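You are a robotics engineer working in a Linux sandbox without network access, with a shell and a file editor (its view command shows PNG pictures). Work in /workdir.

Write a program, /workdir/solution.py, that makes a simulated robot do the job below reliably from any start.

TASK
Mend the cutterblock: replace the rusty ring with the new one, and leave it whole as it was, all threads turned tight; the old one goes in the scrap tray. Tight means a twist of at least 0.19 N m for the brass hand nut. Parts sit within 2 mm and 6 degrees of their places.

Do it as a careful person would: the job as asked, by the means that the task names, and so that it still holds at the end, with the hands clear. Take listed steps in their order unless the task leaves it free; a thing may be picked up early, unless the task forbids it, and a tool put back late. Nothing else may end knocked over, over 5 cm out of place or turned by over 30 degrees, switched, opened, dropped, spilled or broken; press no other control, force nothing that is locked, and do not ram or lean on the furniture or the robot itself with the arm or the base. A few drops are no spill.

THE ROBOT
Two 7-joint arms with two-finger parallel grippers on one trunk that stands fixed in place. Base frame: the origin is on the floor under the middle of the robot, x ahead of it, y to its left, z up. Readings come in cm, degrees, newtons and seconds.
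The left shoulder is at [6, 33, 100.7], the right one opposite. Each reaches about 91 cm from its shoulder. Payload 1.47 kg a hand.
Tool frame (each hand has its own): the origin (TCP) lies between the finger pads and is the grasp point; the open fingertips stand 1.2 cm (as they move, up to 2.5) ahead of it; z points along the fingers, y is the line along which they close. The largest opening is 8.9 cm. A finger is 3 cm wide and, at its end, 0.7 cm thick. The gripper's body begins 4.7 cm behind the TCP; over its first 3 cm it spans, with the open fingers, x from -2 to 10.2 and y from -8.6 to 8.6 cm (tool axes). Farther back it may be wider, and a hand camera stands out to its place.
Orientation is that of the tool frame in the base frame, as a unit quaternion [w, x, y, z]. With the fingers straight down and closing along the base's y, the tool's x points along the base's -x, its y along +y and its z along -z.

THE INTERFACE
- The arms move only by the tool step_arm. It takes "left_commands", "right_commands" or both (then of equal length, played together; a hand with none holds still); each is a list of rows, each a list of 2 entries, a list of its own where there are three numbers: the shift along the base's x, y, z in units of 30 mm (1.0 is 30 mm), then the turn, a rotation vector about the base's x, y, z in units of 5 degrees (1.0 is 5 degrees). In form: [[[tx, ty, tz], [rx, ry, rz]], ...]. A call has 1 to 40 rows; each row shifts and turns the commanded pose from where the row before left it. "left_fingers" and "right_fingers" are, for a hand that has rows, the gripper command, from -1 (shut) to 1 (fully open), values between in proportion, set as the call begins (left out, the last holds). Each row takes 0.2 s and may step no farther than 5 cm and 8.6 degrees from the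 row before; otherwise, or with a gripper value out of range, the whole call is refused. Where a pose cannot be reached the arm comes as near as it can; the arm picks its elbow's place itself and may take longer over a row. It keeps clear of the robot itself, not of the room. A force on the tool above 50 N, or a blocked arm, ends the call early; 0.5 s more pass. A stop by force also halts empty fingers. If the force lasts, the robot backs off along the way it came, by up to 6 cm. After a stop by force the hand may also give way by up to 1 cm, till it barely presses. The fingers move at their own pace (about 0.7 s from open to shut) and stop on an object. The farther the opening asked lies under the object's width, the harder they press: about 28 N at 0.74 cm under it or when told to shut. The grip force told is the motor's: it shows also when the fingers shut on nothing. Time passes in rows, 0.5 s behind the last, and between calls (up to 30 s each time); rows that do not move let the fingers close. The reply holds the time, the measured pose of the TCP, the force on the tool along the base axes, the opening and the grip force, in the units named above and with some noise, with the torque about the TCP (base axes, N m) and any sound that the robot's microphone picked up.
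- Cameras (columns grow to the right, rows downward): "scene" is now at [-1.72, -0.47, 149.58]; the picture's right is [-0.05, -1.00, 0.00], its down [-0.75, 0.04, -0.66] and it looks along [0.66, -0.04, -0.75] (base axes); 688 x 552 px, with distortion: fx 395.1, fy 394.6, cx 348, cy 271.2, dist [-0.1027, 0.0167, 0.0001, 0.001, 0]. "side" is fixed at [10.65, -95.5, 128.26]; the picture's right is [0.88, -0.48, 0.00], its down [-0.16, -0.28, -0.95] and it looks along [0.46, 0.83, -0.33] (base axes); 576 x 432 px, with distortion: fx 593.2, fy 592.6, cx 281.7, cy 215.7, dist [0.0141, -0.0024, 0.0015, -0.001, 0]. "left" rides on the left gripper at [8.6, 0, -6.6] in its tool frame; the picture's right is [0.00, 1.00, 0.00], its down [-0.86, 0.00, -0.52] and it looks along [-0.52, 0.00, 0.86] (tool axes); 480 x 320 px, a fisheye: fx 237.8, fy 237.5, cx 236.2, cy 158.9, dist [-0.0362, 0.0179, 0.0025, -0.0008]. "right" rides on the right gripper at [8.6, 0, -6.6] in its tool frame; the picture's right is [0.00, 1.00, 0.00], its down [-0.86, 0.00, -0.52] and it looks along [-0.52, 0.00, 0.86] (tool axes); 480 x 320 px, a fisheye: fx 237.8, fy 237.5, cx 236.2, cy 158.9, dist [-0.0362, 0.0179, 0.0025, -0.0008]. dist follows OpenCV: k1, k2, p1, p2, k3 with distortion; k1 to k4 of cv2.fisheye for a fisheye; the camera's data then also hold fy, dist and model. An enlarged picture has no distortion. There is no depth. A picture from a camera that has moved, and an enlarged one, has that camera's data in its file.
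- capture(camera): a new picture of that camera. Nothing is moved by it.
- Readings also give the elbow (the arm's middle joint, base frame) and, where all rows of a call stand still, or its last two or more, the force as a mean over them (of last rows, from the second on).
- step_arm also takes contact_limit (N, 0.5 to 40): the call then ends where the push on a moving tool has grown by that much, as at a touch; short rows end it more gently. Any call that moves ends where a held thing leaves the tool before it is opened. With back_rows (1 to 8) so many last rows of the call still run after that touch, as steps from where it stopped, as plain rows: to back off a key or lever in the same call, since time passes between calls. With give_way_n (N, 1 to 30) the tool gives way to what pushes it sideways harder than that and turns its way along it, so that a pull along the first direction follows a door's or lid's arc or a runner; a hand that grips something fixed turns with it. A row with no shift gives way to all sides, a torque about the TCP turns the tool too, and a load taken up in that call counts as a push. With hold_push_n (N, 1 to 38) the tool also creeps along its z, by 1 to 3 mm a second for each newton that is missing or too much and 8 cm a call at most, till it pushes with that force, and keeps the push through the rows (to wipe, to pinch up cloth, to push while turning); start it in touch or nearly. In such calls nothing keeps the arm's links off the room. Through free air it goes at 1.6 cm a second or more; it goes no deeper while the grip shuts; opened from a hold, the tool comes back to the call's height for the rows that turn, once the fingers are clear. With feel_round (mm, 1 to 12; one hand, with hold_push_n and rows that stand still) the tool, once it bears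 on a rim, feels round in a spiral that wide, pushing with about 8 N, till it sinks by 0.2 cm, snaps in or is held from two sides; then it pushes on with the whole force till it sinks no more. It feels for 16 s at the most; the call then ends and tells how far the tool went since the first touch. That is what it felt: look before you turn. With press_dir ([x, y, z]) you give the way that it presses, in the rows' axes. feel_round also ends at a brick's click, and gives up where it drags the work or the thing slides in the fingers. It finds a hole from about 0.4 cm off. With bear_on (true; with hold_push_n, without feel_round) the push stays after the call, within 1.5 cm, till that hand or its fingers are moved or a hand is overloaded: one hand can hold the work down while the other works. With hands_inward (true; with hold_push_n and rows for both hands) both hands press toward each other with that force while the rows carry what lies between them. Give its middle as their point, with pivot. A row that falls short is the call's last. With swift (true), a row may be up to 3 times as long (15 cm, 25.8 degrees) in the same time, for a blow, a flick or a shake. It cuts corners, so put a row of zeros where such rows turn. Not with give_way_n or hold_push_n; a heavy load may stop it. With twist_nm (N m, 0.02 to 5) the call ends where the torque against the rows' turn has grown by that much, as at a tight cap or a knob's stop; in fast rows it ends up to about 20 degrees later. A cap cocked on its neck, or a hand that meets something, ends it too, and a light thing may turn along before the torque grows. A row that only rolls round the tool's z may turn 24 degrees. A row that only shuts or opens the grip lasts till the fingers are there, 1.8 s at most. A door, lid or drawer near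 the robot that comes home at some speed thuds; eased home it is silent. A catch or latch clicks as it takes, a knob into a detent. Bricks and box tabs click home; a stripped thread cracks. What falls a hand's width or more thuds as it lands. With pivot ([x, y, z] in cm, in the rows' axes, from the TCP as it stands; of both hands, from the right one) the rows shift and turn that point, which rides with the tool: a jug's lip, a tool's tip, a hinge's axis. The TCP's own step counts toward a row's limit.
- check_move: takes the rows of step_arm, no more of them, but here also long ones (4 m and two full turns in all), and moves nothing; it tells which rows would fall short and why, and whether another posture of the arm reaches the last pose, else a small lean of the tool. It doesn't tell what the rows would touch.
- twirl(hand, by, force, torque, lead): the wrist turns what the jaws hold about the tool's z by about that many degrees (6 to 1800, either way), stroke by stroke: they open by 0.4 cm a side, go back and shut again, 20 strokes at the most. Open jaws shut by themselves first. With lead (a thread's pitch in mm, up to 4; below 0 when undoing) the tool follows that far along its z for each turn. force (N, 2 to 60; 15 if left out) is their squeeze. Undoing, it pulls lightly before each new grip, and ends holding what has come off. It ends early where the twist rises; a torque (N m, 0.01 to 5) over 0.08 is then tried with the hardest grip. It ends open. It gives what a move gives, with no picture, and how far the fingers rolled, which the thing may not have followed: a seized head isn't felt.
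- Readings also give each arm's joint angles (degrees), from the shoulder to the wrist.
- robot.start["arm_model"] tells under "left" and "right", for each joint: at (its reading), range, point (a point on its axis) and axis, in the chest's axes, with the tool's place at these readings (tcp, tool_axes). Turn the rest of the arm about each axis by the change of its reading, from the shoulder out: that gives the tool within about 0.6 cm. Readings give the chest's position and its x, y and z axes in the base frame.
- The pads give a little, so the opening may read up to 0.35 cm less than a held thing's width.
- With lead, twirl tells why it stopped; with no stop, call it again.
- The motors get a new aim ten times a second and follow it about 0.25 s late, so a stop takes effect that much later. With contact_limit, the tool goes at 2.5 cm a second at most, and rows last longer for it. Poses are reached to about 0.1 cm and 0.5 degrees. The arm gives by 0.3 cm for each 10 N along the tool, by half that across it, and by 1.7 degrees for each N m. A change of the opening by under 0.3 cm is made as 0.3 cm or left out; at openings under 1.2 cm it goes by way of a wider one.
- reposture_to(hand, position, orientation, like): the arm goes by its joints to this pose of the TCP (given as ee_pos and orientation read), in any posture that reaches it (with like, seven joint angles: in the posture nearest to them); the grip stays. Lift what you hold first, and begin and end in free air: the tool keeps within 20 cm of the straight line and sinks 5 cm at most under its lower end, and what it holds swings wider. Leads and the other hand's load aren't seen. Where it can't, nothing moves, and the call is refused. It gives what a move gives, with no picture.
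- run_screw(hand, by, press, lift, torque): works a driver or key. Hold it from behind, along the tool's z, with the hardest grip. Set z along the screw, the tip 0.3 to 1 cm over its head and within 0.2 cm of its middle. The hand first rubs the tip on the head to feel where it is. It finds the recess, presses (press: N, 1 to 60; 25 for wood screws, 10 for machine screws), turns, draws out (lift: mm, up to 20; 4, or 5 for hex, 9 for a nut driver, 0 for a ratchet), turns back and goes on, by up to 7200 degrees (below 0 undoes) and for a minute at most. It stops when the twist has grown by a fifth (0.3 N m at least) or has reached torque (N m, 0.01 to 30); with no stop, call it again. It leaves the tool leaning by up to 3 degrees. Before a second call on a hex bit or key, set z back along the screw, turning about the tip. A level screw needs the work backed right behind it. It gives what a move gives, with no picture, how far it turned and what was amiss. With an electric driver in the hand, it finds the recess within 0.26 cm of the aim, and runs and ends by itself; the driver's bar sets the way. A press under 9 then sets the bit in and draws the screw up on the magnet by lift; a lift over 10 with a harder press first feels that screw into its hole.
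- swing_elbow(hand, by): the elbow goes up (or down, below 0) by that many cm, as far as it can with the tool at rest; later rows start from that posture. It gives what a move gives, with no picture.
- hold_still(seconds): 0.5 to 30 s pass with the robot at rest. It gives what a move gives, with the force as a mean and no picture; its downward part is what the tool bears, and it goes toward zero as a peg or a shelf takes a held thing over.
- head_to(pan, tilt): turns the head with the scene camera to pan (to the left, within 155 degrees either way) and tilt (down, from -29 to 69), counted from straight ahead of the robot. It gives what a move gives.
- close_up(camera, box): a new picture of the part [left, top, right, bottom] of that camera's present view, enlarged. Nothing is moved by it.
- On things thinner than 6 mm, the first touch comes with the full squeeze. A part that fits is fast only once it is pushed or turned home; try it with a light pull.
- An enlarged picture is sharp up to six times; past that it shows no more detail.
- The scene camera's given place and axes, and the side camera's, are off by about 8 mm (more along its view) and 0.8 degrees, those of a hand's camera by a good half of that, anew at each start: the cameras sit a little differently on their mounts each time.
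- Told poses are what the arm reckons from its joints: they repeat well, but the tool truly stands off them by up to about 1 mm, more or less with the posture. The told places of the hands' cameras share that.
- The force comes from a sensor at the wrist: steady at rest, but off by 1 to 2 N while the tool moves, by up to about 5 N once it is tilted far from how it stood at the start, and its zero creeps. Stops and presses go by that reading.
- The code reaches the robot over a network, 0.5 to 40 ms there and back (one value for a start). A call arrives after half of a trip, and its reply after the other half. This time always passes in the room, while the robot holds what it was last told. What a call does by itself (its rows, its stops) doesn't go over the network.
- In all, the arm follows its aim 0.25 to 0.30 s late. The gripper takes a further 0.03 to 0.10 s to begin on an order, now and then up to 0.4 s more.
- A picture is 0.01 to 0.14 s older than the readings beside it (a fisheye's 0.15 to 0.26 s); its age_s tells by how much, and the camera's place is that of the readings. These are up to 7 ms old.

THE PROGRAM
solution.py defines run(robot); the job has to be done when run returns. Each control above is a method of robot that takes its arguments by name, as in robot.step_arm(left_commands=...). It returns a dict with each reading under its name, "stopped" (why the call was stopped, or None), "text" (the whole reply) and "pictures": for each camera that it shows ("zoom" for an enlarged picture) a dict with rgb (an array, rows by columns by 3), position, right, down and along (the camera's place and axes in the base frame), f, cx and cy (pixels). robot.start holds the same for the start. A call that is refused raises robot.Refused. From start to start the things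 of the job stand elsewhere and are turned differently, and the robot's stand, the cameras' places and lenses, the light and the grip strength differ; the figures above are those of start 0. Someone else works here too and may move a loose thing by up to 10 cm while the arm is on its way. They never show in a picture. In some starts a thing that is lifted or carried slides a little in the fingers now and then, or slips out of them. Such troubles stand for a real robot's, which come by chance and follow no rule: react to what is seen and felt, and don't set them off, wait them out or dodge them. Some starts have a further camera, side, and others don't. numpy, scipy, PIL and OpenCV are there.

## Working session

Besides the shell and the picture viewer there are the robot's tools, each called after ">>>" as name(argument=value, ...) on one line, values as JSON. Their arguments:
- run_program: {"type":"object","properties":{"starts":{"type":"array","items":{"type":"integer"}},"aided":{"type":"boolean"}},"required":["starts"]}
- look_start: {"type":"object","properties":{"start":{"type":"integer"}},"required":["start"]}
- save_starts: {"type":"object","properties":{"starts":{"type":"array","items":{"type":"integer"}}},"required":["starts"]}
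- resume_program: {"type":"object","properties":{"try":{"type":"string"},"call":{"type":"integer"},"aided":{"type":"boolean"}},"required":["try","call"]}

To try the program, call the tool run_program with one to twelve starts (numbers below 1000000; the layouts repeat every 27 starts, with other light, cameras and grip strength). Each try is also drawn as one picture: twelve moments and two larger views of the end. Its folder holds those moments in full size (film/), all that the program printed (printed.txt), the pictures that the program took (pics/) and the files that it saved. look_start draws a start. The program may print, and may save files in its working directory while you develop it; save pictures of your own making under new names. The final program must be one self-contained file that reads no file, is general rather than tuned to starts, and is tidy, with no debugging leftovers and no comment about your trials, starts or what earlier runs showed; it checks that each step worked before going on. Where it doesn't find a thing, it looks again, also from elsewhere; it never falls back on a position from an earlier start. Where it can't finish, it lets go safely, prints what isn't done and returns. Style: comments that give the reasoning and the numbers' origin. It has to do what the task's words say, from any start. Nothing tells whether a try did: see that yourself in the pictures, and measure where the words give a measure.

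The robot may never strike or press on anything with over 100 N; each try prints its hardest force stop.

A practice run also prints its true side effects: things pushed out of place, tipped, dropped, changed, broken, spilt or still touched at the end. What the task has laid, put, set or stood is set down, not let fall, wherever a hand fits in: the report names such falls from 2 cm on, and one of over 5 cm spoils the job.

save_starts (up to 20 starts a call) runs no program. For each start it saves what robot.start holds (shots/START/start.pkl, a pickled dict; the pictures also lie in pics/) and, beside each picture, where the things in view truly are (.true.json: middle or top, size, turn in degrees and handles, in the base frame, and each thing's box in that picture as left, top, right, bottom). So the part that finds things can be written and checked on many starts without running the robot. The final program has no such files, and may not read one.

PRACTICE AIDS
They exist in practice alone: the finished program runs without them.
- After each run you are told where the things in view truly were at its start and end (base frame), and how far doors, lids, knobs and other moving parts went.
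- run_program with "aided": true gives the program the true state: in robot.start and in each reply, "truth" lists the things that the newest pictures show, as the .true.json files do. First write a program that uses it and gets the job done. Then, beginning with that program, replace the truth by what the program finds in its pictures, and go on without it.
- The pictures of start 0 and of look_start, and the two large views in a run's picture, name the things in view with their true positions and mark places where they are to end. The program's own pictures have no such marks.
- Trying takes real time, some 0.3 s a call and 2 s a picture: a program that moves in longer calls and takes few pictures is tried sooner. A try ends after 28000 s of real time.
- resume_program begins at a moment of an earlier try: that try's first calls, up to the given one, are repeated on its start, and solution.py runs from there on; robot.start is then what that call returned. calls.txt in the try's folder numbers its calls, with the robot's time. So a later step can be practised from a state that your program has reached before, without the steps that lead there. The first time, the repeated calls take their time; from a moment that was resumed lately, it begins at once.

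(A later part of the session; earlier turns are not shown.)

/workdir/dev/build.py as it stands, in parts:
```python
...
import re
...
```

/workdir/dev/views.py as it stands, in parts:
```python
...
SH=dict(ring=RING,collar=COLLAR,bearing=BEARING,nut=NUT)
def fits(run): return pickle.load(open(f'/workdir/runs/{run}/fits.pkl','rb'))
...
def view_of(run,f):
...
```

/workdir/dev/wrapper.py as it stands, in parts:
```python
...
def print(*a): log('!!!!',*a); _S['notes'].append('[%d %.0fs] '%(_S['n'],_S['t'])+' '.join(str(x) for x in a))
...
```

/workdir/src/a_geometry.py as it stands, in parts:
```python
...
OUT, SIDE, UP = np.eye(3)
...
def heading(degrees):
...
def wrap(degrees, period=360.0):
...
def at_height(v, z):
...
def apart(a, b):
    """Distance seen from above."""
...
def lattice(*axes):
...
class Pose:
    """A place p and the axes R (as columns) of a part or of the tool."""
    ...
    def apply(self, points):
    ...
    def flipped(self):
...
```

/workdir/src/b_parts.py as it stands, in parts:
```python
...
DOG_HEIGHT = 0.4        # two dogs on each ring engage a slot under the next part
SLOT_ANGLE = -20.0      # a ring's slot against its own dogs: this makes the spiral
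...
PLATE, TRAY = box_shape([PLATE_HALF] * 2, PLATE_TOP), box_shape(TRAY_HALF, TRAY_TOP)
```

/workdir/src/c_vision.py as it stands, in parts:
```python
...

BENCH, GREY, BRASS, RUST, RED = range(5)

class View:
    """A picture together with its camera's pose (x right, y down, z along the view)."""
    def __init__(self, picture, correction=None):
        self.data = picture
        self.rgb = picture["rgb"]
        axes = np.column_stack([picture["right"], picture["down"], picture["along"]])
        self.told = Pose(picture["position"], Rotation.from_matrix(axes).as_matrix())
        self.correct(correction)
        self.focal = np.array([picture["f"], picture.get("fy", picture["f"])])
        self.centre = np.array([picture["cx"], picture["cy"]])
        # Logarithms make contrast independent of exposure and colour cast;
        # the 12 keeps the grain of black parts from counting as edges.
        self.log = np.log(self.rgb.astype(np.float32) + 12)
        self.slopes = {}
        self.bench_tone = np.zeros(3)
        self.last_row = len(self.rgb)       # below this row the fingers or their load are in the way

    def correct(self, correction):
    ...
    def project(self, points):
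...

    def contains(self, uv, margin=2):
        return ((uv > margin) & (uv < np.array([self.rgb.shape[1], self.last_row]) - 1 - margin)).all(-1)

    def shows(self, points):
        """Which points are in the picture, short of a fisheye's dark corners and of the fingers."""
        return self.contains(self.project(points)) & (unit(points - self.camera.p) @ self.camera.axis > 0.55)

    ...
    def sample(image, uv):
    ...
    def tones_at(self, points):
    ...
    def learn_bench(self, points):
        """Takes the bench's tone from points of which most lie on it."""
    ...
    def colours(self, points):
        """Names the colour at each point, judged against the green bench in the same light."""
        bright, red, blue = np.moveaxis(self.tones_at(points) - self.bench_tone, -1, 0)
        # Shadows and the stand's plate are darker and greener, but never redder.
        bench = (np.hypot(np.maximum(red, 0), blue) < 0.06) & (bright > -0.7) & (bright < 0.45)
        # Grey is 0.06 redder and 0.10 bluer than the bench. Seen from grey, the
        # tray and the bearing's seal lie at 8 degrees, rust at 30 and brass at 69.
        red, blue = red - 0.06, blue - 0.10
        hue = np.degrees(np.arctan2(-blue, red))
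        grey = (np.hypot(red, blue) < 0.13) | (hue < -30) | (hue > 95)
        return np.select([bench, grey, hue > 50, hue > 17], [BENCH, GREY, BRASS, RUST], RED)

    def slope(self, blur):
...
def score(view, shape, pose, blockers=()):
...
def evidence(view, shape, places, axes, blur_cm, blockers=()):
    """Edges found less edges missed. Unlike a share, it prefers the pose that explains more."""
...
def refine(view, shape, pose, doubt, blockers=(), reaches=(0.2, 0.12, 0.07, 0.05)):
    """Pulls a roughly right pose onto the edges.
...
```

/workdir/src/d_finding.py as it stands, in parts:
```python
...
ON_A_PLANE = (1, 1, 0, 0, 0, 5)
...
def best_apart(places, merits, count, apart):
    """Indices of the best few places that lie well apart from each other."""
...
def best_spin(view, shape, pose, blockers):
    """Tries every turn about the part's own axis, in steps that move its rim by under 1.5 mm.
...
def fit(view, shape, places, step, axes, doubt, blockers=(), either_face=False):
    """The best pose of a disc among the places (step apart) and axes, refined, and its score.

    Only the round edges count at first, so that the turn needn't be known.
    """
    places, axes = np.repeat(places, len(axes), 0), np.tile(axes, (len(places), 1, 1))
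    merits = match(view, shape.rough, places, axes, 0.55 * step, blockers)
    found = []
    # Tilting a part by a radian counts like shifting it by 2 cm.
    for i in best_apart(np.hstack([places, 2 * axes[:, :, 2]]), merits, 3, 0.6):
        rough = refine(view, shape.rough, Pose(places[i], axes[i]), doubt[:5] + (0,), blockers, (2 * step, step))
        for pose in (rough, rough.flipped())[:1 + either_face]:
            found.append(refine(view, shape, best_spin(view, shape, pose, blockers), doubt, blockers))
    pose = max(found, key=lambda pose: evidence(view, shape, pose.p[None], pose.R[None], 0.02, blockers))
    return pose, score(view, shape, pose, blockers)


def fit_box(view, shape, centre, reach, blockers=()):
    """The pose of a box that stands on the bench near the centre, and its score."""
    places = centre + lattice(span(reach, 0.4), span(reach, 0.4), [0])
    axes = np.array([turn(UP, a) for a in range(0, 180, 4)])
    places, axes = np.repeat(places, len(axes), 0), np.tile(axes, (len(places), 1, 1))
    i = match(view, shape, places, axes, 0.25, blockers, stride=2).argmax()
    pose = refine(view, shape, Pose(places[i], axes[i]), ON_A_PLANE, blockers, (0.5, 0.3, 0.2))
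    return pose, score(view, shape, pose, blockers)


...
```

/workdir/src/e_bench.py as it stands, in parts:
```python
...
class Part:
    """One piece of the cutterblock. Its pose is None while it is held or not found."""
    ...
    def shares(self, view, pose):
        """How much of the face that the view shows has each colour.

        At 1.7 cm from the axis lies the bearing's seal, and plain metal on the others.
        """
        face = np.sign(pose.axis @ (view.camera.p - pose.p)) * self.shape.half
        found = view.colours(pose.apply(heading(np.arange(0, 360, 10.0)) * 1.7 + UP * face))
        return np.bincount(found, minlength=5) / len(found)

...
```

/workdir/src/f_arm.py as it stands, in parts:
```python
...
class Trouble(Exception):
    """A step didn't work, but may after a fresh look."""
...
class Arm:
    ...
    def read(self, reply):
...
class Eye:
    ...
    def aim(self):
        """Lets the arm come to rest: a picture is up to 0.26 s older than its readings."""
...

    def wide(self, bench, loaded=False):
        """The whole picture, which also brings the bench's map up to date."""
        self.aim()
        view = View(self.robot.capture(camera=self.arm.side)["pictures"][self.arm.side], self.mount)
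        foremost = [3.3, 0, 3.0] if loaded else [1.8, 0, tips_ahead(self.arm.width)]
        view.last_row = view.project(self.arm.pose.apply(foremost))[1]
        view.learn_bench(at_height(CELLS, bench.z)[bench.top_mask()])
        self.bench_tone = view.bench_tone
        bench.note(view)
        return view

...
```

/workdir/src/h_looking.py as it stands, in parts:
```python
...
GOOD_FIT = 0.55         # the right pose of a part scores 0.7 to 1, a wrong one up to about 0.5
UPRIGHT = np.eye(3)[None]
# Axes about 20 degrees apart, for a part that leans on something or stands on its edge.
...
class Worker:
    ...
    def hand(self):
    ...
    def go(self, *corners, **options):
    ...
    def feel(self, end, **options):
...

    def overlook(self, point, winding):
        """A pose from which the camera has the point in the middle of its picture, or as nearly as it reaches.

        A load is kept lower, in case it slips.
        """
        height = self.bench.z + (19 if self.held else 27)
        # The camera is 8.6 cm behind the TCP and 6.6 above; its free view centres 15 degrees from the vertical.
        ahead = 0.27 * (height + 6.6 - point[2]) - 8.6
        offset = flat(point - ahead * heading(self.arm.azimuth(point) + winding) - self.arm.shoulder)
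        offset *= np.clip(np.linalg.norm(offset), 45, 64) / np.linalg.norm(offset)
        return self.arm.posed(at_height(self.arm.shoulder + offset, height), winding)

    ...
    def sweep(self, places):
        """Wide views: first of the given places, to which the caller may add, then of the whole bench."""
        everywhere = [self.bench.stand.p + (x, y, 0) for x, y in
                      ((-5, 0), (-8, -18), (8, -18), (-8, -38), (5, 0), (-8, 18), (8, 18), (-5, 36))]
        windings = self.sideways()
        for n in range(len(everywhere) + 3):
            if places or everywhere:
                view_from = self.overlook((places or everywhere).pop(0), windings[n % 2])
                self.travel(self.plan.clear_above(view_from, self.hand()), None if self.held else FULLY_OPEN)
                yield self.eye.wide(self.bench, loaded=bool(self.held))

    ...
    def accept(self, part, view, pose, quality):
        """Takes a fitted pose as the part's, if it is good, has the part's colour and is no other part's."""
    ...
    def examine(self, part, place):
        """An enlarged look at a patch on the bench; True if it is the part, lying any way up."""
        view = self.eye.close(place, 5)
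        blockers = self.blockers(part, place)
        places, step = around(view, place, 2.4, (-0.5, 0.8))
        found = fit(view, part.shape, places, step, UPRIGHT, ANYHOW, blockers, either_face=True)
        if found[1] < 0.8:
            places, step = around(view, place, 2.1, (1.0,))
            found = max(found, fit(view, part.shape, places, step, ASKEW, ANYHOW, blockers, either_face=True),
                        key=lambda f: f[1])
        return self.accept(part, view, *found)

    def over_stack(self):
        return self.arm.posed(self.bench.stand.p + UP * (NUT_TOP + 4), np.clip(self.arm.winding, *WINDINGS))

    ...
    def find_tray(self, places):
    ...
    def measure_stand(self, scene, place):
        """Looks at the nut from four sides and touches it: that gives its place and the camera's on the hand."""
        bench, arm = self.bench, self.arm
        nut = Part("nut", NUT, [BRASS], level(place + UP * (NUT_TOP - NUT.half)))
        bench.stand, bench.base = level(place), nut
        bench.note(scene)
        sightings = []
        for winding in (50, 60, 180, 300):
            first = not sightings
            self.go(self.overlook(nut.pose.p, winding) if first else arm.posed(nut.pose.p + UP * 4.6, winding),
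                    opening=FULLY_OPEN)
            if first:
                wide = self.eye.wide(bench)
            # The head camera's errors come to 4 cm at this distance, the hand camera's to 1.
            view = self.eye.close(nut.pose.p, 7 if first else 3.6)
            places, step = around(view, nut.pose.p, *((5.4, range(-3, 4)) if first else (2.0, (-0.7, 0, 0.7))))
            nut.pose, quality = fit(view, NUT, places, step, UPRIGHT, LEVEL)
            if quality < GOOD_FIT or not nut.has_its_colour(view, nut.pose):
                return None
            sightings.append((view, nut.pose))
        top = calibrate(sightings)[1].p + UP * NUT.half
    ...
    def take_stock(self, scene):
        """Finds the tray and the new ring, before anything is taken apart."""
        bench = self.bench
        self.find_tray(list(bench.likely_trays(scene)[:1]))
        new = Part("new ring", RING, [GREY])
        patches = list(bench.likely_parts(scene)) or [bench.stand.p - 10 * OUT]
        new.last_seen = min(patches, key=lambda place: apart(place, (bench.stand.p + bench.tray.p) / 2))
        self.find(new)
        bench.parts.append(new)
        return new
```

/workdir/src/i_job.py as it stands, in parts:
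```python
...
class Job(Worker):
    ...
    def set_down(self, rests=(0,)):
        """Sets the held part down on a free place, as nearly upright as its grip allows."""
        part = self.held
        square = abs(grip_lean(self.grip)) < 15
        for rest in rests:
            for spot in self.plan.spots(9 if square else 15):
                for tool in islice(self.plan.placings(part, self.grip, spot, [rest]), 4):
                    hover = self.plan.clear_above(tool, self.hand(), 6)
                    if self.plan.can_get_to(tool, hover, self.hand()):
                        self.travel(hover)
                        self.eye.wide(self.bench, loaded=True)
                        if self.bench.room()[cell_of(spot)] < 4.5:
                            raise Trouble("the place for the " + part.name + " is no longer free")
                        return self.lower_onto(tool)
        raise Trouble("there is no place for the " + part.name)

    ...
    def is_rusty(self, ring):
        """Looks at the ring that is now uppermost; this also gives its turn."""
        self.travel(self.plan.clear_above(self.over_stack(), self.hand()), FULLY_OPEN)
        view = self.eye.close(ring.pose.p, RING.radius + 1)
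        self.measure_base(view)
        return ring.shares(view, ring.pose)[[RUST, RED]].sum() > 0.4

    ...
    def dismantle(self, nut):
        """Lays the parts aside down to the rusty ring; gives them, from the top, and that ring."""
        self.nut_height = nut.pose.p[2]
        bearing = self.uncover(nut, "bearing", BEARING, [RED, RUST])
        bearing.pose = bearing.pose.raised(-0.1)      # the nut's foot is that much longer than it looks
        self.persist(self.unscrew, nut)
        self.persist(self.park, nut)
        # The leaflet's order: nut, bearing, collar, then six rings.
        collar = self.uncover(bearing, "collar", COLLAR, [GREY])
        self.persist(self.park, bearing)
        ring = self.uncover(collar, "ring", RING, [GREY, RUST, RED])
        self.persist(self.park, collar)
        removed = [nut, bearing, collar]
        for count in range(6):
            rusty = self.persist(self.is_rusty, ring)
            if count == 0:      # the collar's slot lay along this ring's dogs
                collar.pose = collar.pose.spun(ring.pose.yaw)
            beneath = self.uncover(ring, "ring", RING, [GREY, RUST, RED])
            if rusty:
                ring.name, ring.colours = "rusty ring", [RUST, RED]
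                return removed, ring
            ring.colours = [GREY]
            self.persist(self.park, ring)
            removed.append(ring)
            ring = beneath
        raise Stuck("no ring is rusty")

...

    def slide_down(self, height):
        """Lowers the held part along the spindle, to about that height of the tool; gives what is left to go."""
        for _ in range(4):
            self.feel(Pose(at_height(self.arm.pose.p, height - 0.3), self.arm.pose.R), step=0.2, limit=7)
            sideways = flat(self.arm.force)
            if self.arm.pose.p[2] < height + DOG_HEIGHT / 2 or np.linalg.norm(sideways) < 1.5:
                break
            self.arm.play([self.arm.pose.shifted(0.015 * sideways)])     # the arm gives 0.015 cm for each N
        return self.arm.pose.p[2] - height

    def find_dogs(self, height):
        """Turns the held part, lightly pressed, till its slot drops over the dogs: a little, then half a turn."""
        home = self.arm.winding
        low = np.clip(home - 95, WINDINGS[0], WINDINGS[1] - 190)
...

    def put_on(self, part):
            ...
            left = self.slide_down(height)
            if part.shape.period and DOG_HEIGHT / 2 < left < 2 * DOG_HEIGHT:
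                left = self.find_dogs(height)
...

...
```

View /tmp/a.png

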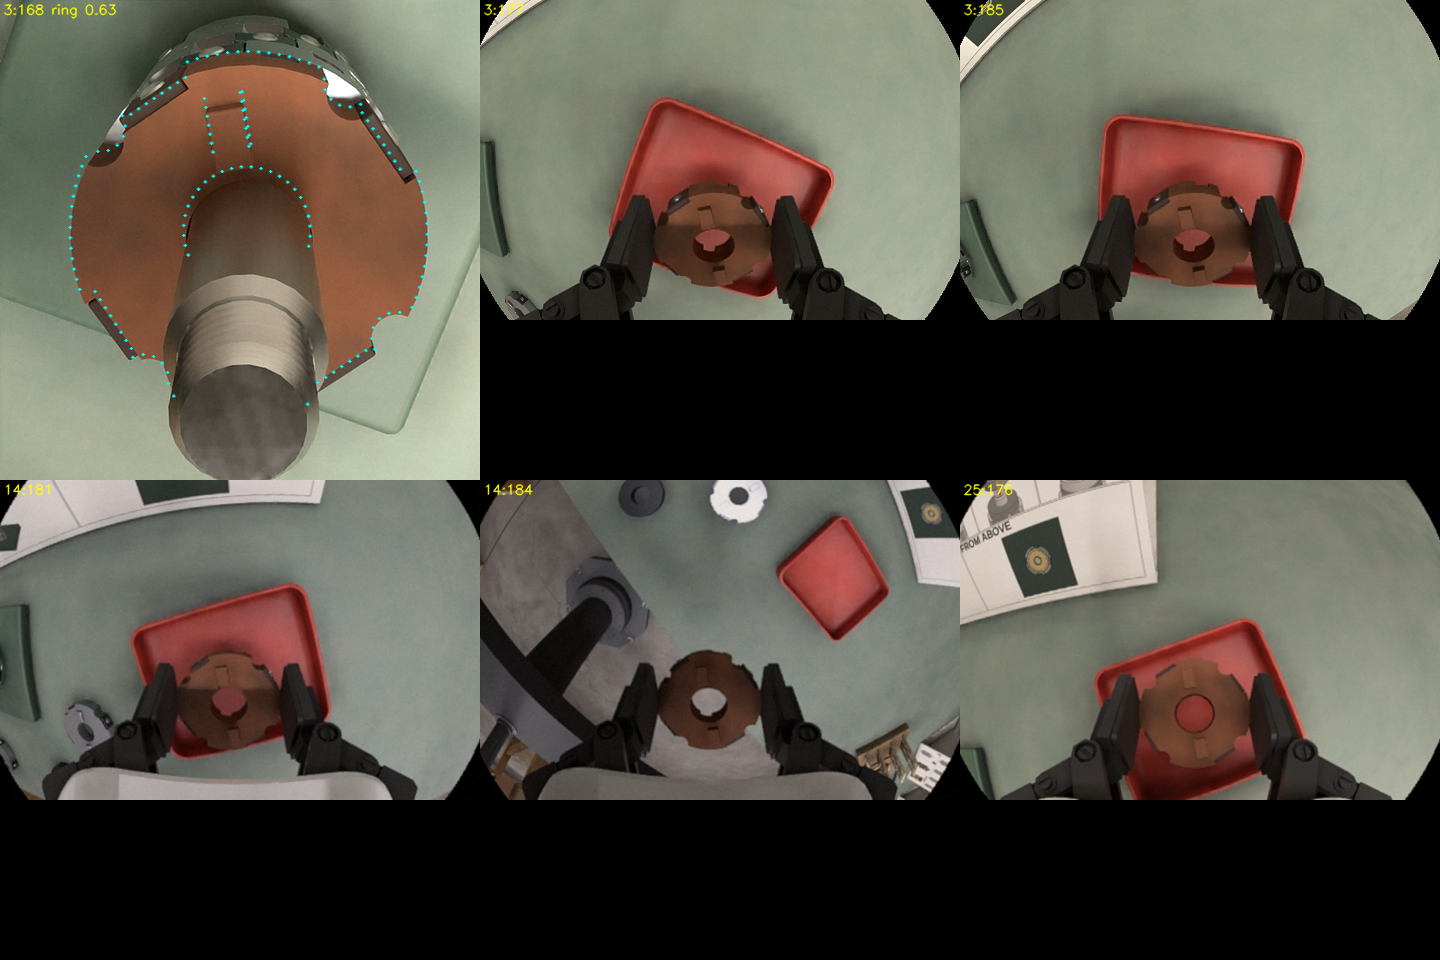

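```bash
cd /workdir && python3 - <<'E'
s=open('src/c_vision.py').read()
s=s.replace("""        self.last_row = len(self.rgb)       # below this row the fingers or their load are in the way
""","""        self.free = np.pad(np.ones(np.array(self.rgb.shape[:2]) - 6, np.uint8), 3)     # the pixels that count
""")
old=s[s.index("    def contains("):s.index("    def shows(")]
s=s.replace(old,'''    def leave_out(self, points):
        """Leaves out the part of the picture that these points span, with 8 pixels to spare."""
        hull = cv2.convexHull(self.project(points).astype(np.int32))
        cv2.fillConvexPoly(self.free, hull, 0)
        cv2.polylines(self.free, [hull], True, 0, 16)

    def contains(self, uv):
        pixel = np.clip(uv, 0, np.array(self.free.shape[::-1]) - 1).astype(int)
        return self.free[pixel[..., 1], pixel[..., 0]] > 0

''')
open('src/c_vision.py','w').write(s)

s=open('src/f_arm.py').read()
old=s[s.index("    def wide("):s.index("        view.learn_bench(")]
s=s.replace(old,'''    def wide(self, bench, hand):
        """The whole picture, less the hand's points; it also brings the bench's map up to date."""
        self.aim()
        view = View(self.robot.capture(camera=self.arm.side)["pictures"][self.arm.side], self.mount)
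        palm = lattice([4], [-9, 9], [-3.5, -5.5])      # it fills the picture's lower edge
        view.leave_out(self.arm.pose.apply(np.vstack([hand[hand[:, 2] > -4], palm])))
''')
open('src/f_arm.py','w').write(s)

s=open('src/d_finding.py').read()
old=s[s.index("    # Tilting a part by a radian"):s.index("def fit_box")]
s=s.replace(old,'''    # Tilting a part by a radian counts like shifting it by 2 cm.
    for i in best_apart(np.hstack([places, 2 * axes[:, :, 2]]), merits, 3, 0.6):
        # Seen nearly along its axis, a disc that is free to tilt may settle on
        # the wrong rim, so it is also tried with its tilt held.
        for free in {doubt, doubt[:3] + (0, 0) + doubt[5:]}:
            rough = refine(view, shape.rough, Pose(places[i], axes[i]), free[:5] + (0,), blockers, (2 * step, step))
            for pose in (rough, rough.flipped())[:1 + either_face]:
                found.append(refine(view, shape, best_spin(view, shape, pose, blockers), free, blockers))
    pose = max(found, key=lambda pose: evidence(view, shape, pose.p[None], pose.R[None], 0.02, blockers))
    pose = refine(view, shape, pose, doubt, blockers, (0.07, 0.05))
    return pose, score(view, shape, pose, blockers)


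''')
open('src/d_finding.py','w').write(s)

s=open('src/h_looking.py').read()
s=s.replace("yield self.eye.wide(self.bench, loaded=bool(self.held))","yield self.look()")
s=s.replace("wide = self.eye.wide(bench)","wide = self.look()")
s=s.replace('''    def overlook(self''','''    def look(self):
        return self.eye.wide(self.bench, self.hand())

    def overlook(self''')
open('src/h_looking.py','w').write(s)

s=open('src/i_job.py').read()
s=s.replace("self.eye.wide(self.bench, loaded=True)","self.look()")
s=s.replace('''        view = self.look()
        tray = self.bench.tray
        if score(view, TRAY, refine(view, TRAY, tray, ON_A_PLANE, (), (0.4, 0.2))) < 0.6:
            self.find_tray([tray.p])
            raise Trouble("the scrap tray has been moved")
''','''        view = self.look()
        tray = refine(view, TRAY, self.bench.tray, ON_A_PLANE, (), (0.4, 0.2))
        if evidence(view, TRAY, tray.p[None], tray.R[None], 0.05)[0] <= 0 or apart(tray.p, self.bench.tray.p) > 1.2:
            self.find_tray([tray.p])
            raise Trouble("the scrap tray wasn't where it had been")
''')
old=s[s.index("    def slide_down("):s.index("    def find_dogs(")]
s=s.replace(old,'''    def slide_down(self, height):
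        """Lowers the held part along the spindle to that height of the tool; gives what is left to go.

        The spindle's chamfer pushes the part toward the middle. At each touch
        the arm takes the pose that it was pushed to, so a few pushes centre it.
        """
        for _ in range(5):
            self.feel(Pose(at_height(self.arm.pose.p, height - 0.3), self.arm.pose.R), step=0.2, limit=7)
            if self.arm.pose.p[2] < height + 1.5 * DOG_HEIGHT:
                break
        return self.arm.pose.p[2] - height

''')
s=s.replace("DOG_HEIGHT / 2 < left < 2 * DOG_HEIGHT","DOG_HEIGHT / 2 < left < 1.5 * DOG_HEIGHT")
open('src/i_job.py','w').write(s)
E
dev/lg.sh 018_start20 86 106 | cut -c1-170;  dev/lg.sh 018_start20 136 150 | cut -c1-170; dev/lg.sh 018_start20 212 240 | cut -c1-170
```

```text
 #86 131s 1 {f: -1.0} [69.47 17.04 91.17] F [1.2 -2.6 0.2] T [0.06 -0.03 0.02] w 4.2
 #87 134s 12 [69.5 17.1 91.31] F [0.7 -2.1 1.8] T [0.04 0.0 -0.01] w 4.2
 #88 135s 6 {cl: 6} [69.45 17.15 91.96] F [0.1 0.0 -1.0] T [0.0 0.01 0.0] w 4.2
== state 88
PARK nut
SET_DOWN (0 180 90)
 #90 138s 12 [60.46 33.02 82.89] F [0.1 -0.3 -0.9] T [0.04 0.02 0.0] w 4.2
 #92 capture left []
 @94 measure_grip nut q 0.97 [60.46 33.11 81.06] yaw 169.5 tilt 0.9 | err [-0.04 0.21 0.01] yaw 0.5 tt 1 brass hand nut
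 #95 143s 14 {cl: 5} [60.54 32.95 80.65] F [0.3 -0.2 0.1] T [0.02 0.05 0.0] w 0.0 STOP stopped in row 6 : the held thing left the tool; the commanded pose is now the meas
!!!! Trying again: the nut slipped out of the fingers
BACK_OFF
 #96 144s 1 {f: 0.24} [60.54 32.93 80.66] F [0.1 -0.2 0.3] T [0.03 0.01 0.0] w 5.52
 #97 145s 1 {cl: 12} [60.54 32.93 80.66] F [0.0 0.0 0.1] T [0.0 0.0 0.0] w 5.52
PARK nut
FIND nut
 #98 148s 11 {f: 1.0} [60.49 33.42 101.02] F [0.1 -0.2 0.0] T [0.02 0.01 0.0] w 8.88
 #100 capture left []
 @102 examine nut q 0.99 [60. 32.75 75.16] yaw 20.5 tilt 0.1 | err [-0. 0.25 0.11] yaw 0.5 tt 0 brass hand nut
 @104 examine nut q 0.16 [68.47 23.4 77.82] yaw -2.9 tilt 173.0 | err [ 8.5 -9.12 3.27] yaw 7.1 tt 0 brass hand nut
 @104 examine nut q 0.42 [73.79 22.27 71.46] yaw 1.7 tilt 60.9 | err [ 13.79 -10.01 -3.46] yaw 11.7 tt 0 brass hand nut
 @106 examine nut q 0.22 [93.43 17.4 76.96] yaw 10.0 tilt 1.4 | err [ 33.44 -15.1 1.91] yaw -10.0 tt 0 brass hand nut
 @106 examine nut q 0.55 [90.91 17.11 77.07] yaw 33.1 tilt 53.1 | err [ 30.72 -15.35 2.12] yaw 13.1 tt 0 brass hand nut
 #136 197s 2 [69.54 17.12 90.63] F [0.1 -0.1 0.3] T [0.01 0.01 0.0] w 6.31
 #137 200s 9 {cl: 6} [69.47 17.08 87.13] F [0.1 -0.4 0.1] T [0.06 0.01 0.0] w 6.31
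 #138 201s 1 {f: -1.0} [69.47 17.09 87.16] F [0.1 -0.6 0.4] T [0.04 0.01 -0.01] w 4.97
 #139 203s 10 {cl: 12} [69.52 17.1 90.32] F [1.4 -0.5 0.1] T [-0.02 -0.08 -0.01] w 1.56 STOP stopped in row 7 : the held thing left the tool; the commanded pose is now th
!!!! Trying again: the collar slipped out of the fingers
BACK_OFF
 #140 204s 1 {f: 0.24} [69.51 17.1 90.33] F [0.0 -0.3 0.2] T [0.03 0.0 0.0] w 5.52
 #141 205s 1 {cl: 12} [69.51 17.09 90.32] F [0.1 -0.2 0.1] T [0.03 0.01 -0.01] w 5.52
PARK collar
FIND collar
 #142 207s 6 {f: 1.0} [69.48 17.1 92.97] F [0.2 -0.2 0.2] T [0.03 0.02 0.0] w 8.88
 @144 find_on_spindle collar q 0.77 [69.48 17.16 85.19] yaw 0.4 tilt 0.1 | err [-0.02 0.16 -0.01] yaw -49.6 tt 0 top collar
PICK collar
 #146 211s 6 {f: 0.42} [69.5 17.23 90.71] F [0.1 -0.2 0.2] T [0.02 0.0 0.0] w 6.29
 @148 inspect collar q 0.80 [69.48 17.15 85.18] yaw 0.5 tilt 0.1 | err [-0.02 0.15 -0.02] yaw -49.5 tt 0 top collar
 #150 214s 2 [69.52 17.12 90.67] F [0.0 -0.3 0.1] T [0.03 0.01 -0.01] w 6.29
 @212 inspect ring q 0.81 [ 59.38 -10.44 75.1 ] yaw -14.1 tilt 0.2 | err [-0.02 0.06 0. ] yaw -0.1 tt 0 rusty ring
== state 212
PUT_ON new ring
PICK new ring 0 False
 #214 311s 20 {f: 0.6} [76.66 0.45 80.32] F [0.1 0.1 0.4] T [-0.02 0.04 -0.01] w 7.13
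 @216 inspect ring q 0.84 [75.94 0.4 74.72] yaw 97.0 tilt 0.3 | err [0.04 0.1 0.02] yaw -0.0 tt 0 ring
 #218 314s 2 [76.42 0.36 80.4] F [-0.1 0.2 0.5] T [-0.02 0.02 -0.01] w 7.13
 #219 317s 9 {cl: 6} [76.43 0.36 76.84] F [-0.1 0.1 0.7] T [-0.01 0.02 0.0] w 7.13
 #220 319s 1 {f: -1.0} [76.42 0.37 76.88] F [-0.5 0.1 0.6] T [0.0 0.05 0.0] w 5.81
 #221 320s 4 {cl: 12} [76.41 0.43 78.79] F [0.0 0.2 -2.0] T [-0.03 0.01 -0.01] w 5.81
 @223 measure_grip ring q 0.81 [75.9 0.55 76.67] yaw 97.2 tilt 0.2 | err [-0. 0.15 0.07] yaw 0.2 tt 0 ring
SET_DOWN (0 90 180)
 #225 327s 20 [55.01 24.48 82.83] F [0.2 0.2 0.2] T [-0.05 0.05 -0.01] w 3.24 STOP stopped in row 20 : the held thing left the tool; the commanded pose is now the measure
!!!! Trying again: the new ring slipped out of the fingers
BACK_OFF
 #226 328s 1 {f: 0.02} [55.03 24.46 82.83] F [-0.2 0.3 0.6] T [-0.04 0.02 -0.01] w 4.51
 #227 329s 1 {cl: 12} [55.03 24.46 82.83] F [-0.1 0.2 0.4] T [-0.03 0.02 0.0] w 4.51
PUT_ON new ring
FIND new ring
 #228 333s 15 {f: 1.0} [55.08 24.91 101.03] F [0.1 0.1 0.1] T [-0.01 0.01 0.0] w 8.88
 #230 capture left []
 @232 examine ring q 0.90 [54.85 23.67 74.71] yaw 108.2 tilt 0.9 | err [0.05 0.26 0.01] yaw 0.2 tt 0 ring
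PICK new ring 0 False
 #234 339s 12 {f: 0.6} [54.93 23.67 79.86] F [0.2 -0.2 0.0] T [0.03 0.02 0.0] w 7.08
 @236 inspect ring q 0.86 [54.81 23.58 74.72] yaw 108.3 tilt 0.2 | err [0.01 0.18 0.02] yaw 0.3 tt 0 ring
 #238 342s 2 [54.76 23.55 79.89] F [0.0 -0.1 0.1] T [0.01 0.0 0.0] w 7.08
 #239 344s 9 {cl: 6} [54.87 23.63 76.41] F [0.2 0.1 0.2] T [-0.02 0.03 0.0] w 7.08
 #240 346s 1 {f: -1.0} [54.84 23.63 76.44] F [0.1 -0.1 0.2] T [0.03 -0.03 0.0] w 5.81
```

```bash
cd /workdir && dev/lg.sh 018_start20 106 118 | cut -c1-170; python3 dev/multi.py 018_20:100,102,104,106 4; cat > dev/cols.py <<'E'
import sys
exec(open('/workdir/dev/views.py').read().split("if __name__")[0])
for run in sys.argv[1:]:
  for f in fits(run):
    if not f['truth'] or f['q']<0.6 or np.linalg.norm(f['pose'][0]-f['truth']['centre'])>0.8 or f['who']=='measure_base' and 'rusty' not in f['truth']['name']: continue
    n=f['truth']['name']; cols={'ring':[GREY],'rusty ring':[RUST,RED],'top collar':[GREY],'guide bearing':[RED,RUST],'brass hand nut':[BRASS]}[n]
    v=view_of(run,f); p=Part(n,SH[f['shape']],cols); sh=p.shares(v,Pose(*f['pose']))
    if sh[cols].sum()<0.75:
        pose=Pose(*f['pose']); t=v.tones_at(pose.apply(heading(np.arange(0,360,10.))*1.7+UP*p.shape.half))-v.bench_tone
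        print(run,f['pic'],n,f['who'],sh,'median tone',np.median(t,0),'rgb',np.median(v.sample(v.rgb,v.project(pose.apply(heading(np.arange(0,360,10.))*1.7+UP*p.shape.half))),0))
E
python3 dev/cols.py 018_start{3,10,14,16,20,25}
```

```text
 @106 examine nut q 0.22 [93.43 17.4 76.96] yaw 10.0 tilt 1.4 | err [ 33.44 -15.1 1.91] yaw -10.0 tt 0 brass hand nut
 @106 examine nut q 0.55 [90.91 17.11 77.07] yaw 33.1 tilt 53.1 | err [ 30.72 -15.35 2.12] yaw 13.1 tt 0 brass hand nut
 #107 164s 30 {f: 1.0} [64.52 16.67 101.01] F [0.0 -0.3 0.1] T [0.04 -0.02 0.0] w 8.88
 #109 capture left []
 @111 examine nut q 0.97 [59.84 32.57 74.98] yaw 20.5 tilt 0.0 | err [-0.16 0.07 -0.07] yaw 0.5 tt 0 brass hand nut
== state 111
PARK bearing
PICK bearing
 #113 170s 8 {f: 0.34} [69.49 17.19 91.87] F [-0.1 0.1 0.2] T [-0.01 -0.02 0.0] w 6.0
 @115 inspect bearing q 0.97 [69.49 17.15 86.53] yaw 0.0 tilt 0.0 | err [-0.01 0.15 0.03] yaw -0.0 tt 0 guide bearing
 #117 172s 2 [69.51 17.09 91.85] F [0.0 -0.2 0.1] T [0.02 0.0 0.0] w 6.0
 #118 174s 9 {cl: 6} [69.52 17.27 88.41] F [0.2 -0.3 0.2] T [0.03 0.03 0.0] w 6.0
018_start20 102 brass hand nut examine [0. 1. 0. 0. 0.] median tone [0.75 0.04 0.08] rgb [242. 246. 247.]
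018_start20 311 brass hand nut inspect [0.   0.28 0.72 0.   0.  ] median tone [ 0.58  0.13 -0.23] rgb [247.  227.5 165.5]
```

View /tmp/a.png

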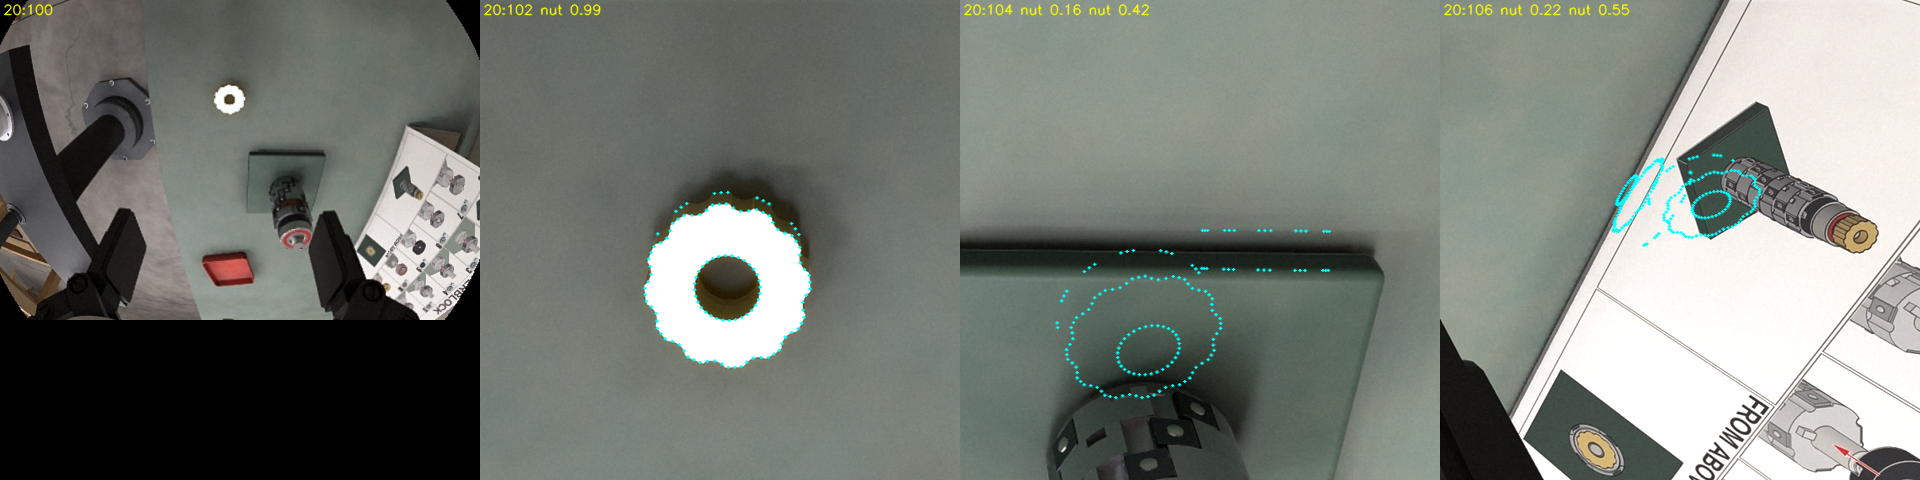

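```bash
cd /workdir && python3 - <<'E'
s=open('src/c_vision.py').read()
s=s.replace("BENCH, GREY, BRASS, RUST, RED = range(5)","BENCH, GREY, BRASS, RUST, RED, GLARE = range(6)")
s=s.replace("""        return np.select([bench, grey, hue > 50, hue > 17], [BENCH, GREY, BRASS, RUST], RED)
""","""        glare = self.sample(self.rgb, self.project(points)).min(-1) > 215     # bare metal mirrors the lamps
        return np.select([bench, glare, grey, hue > 50, hue > 17], [BENCH, GLARE, GREY, BRASS, RUST], RED)
""")
open('src/c_vision.py','w').write(s)
s=open('src/e_bench.py').read()
s=s.replace("minlength=5","minlength=6")
open('src/e_bench.py','w').write(s)
s=open('src/h_looking.py').read()
s=s.replace('NUT, [BRASS],','NUT, [BRASS, GLARE],').replace('RING, [GREY])','RING, STEEL)')
s=s.replace('''UPRIGHT = np.eye''','''SURE_FIT = 0.66         # what is asked in a search: the leaflet's drawings score up to 0.55
STEEL, RUSTY = [GREY, GLARE], [RUST, RED]
UPRIGHT = np.eye''')
s=s.replace('''                        key=lambda f: f[1])
        return self.accept(part, view, *found)
''','''                        key=lambda f: f[1])
        pose, quality = found
        return (quality > SURE_FIT and -0.3 < pose.p[2] - self.bench.z < 6
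                and self.accept(part, view, pose, quality))
''')
open('src/h_looking.py','w').write(s)
s=open('src/i_job.py').read()
s=s.replace("[GREY, RUST, RED]","STEEL + RUSTY").replace("[GREY]","STEEL").replace("[[RUST, RED]]","[RUSTY]").replace("[RUST, RED]","RUSTY").replace("[RED, RUST]","RUSTY")
open('src/i_job.py','w').write(s)
E
cat > dev/stats.py <<'E'
"""stats.py runprefix... : fit quality and errors against the truth"""
import sys,collections
exec(open('/workdir/dev/views.py').read().split("if __name__")[0])
S=collections.defaultdict(list)
for pre in sys.argv[1:]:
  for d in sorted(glob.glob(f'/workdir/runs/{pre}*')):
    run=os.path.basename(d)
    try: F=fits(run)
    except Exception: continue
    for f in F:
        t=f['truth']
        if not t: continue
        p=Pose(*f['pose']); e=p.p+p.axis*{'ring':0.2,'nut':-0.25}.get(f['shape'],0)-t['centre']
        dt=abs(p.tilt-t['tilt']); dt=min(dt,abs(180-p.tilt-t['tilt'])) if f['shape']=='bearing' else dt
        dy=wrap(p.yaw+(SLOT_ANGLE if f['shape']=='ring' else 0)-t['yaw'],SH[f['shape']].period or 1e-3) if t['tilt']<3 else 0
        ok=np.linalg.norm(e)<(2 if f['who']=='measure_stand' else 0.7 if f['who']=='examine' else 0.4) and dt<4 and (abs(dy)<2.5 or f['shape']=='collar')
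        if ok: S[f['who'],f['shape']].append([f['q'],*np.abs(e),dt,abs(dy)])
        elif f['q']>0.5: print('WRONG',run,f['pic'],f['who'],f['shape'],'q %.2f'%f['q'],e,'tilt %.0f/%.0f'%(p.tilt,t['tilt']),'dy %.1f'%dy)
        if ok and f['q']<0.68: print('LOW',run,f['pic'],f['who'],f['shape'],'q %.2f'%f['q'])
for k in sorted(S):
    a=np.array(S[k]); print('%-16s %-8s n=%3d q min %.2f med %.2f'%(*k,len(a),a[:,0].min(),np.median(a[:,0])),'max err',a[:,1:].max(0))
E
python3 dev/build.py
```

```text
1902 lines
```

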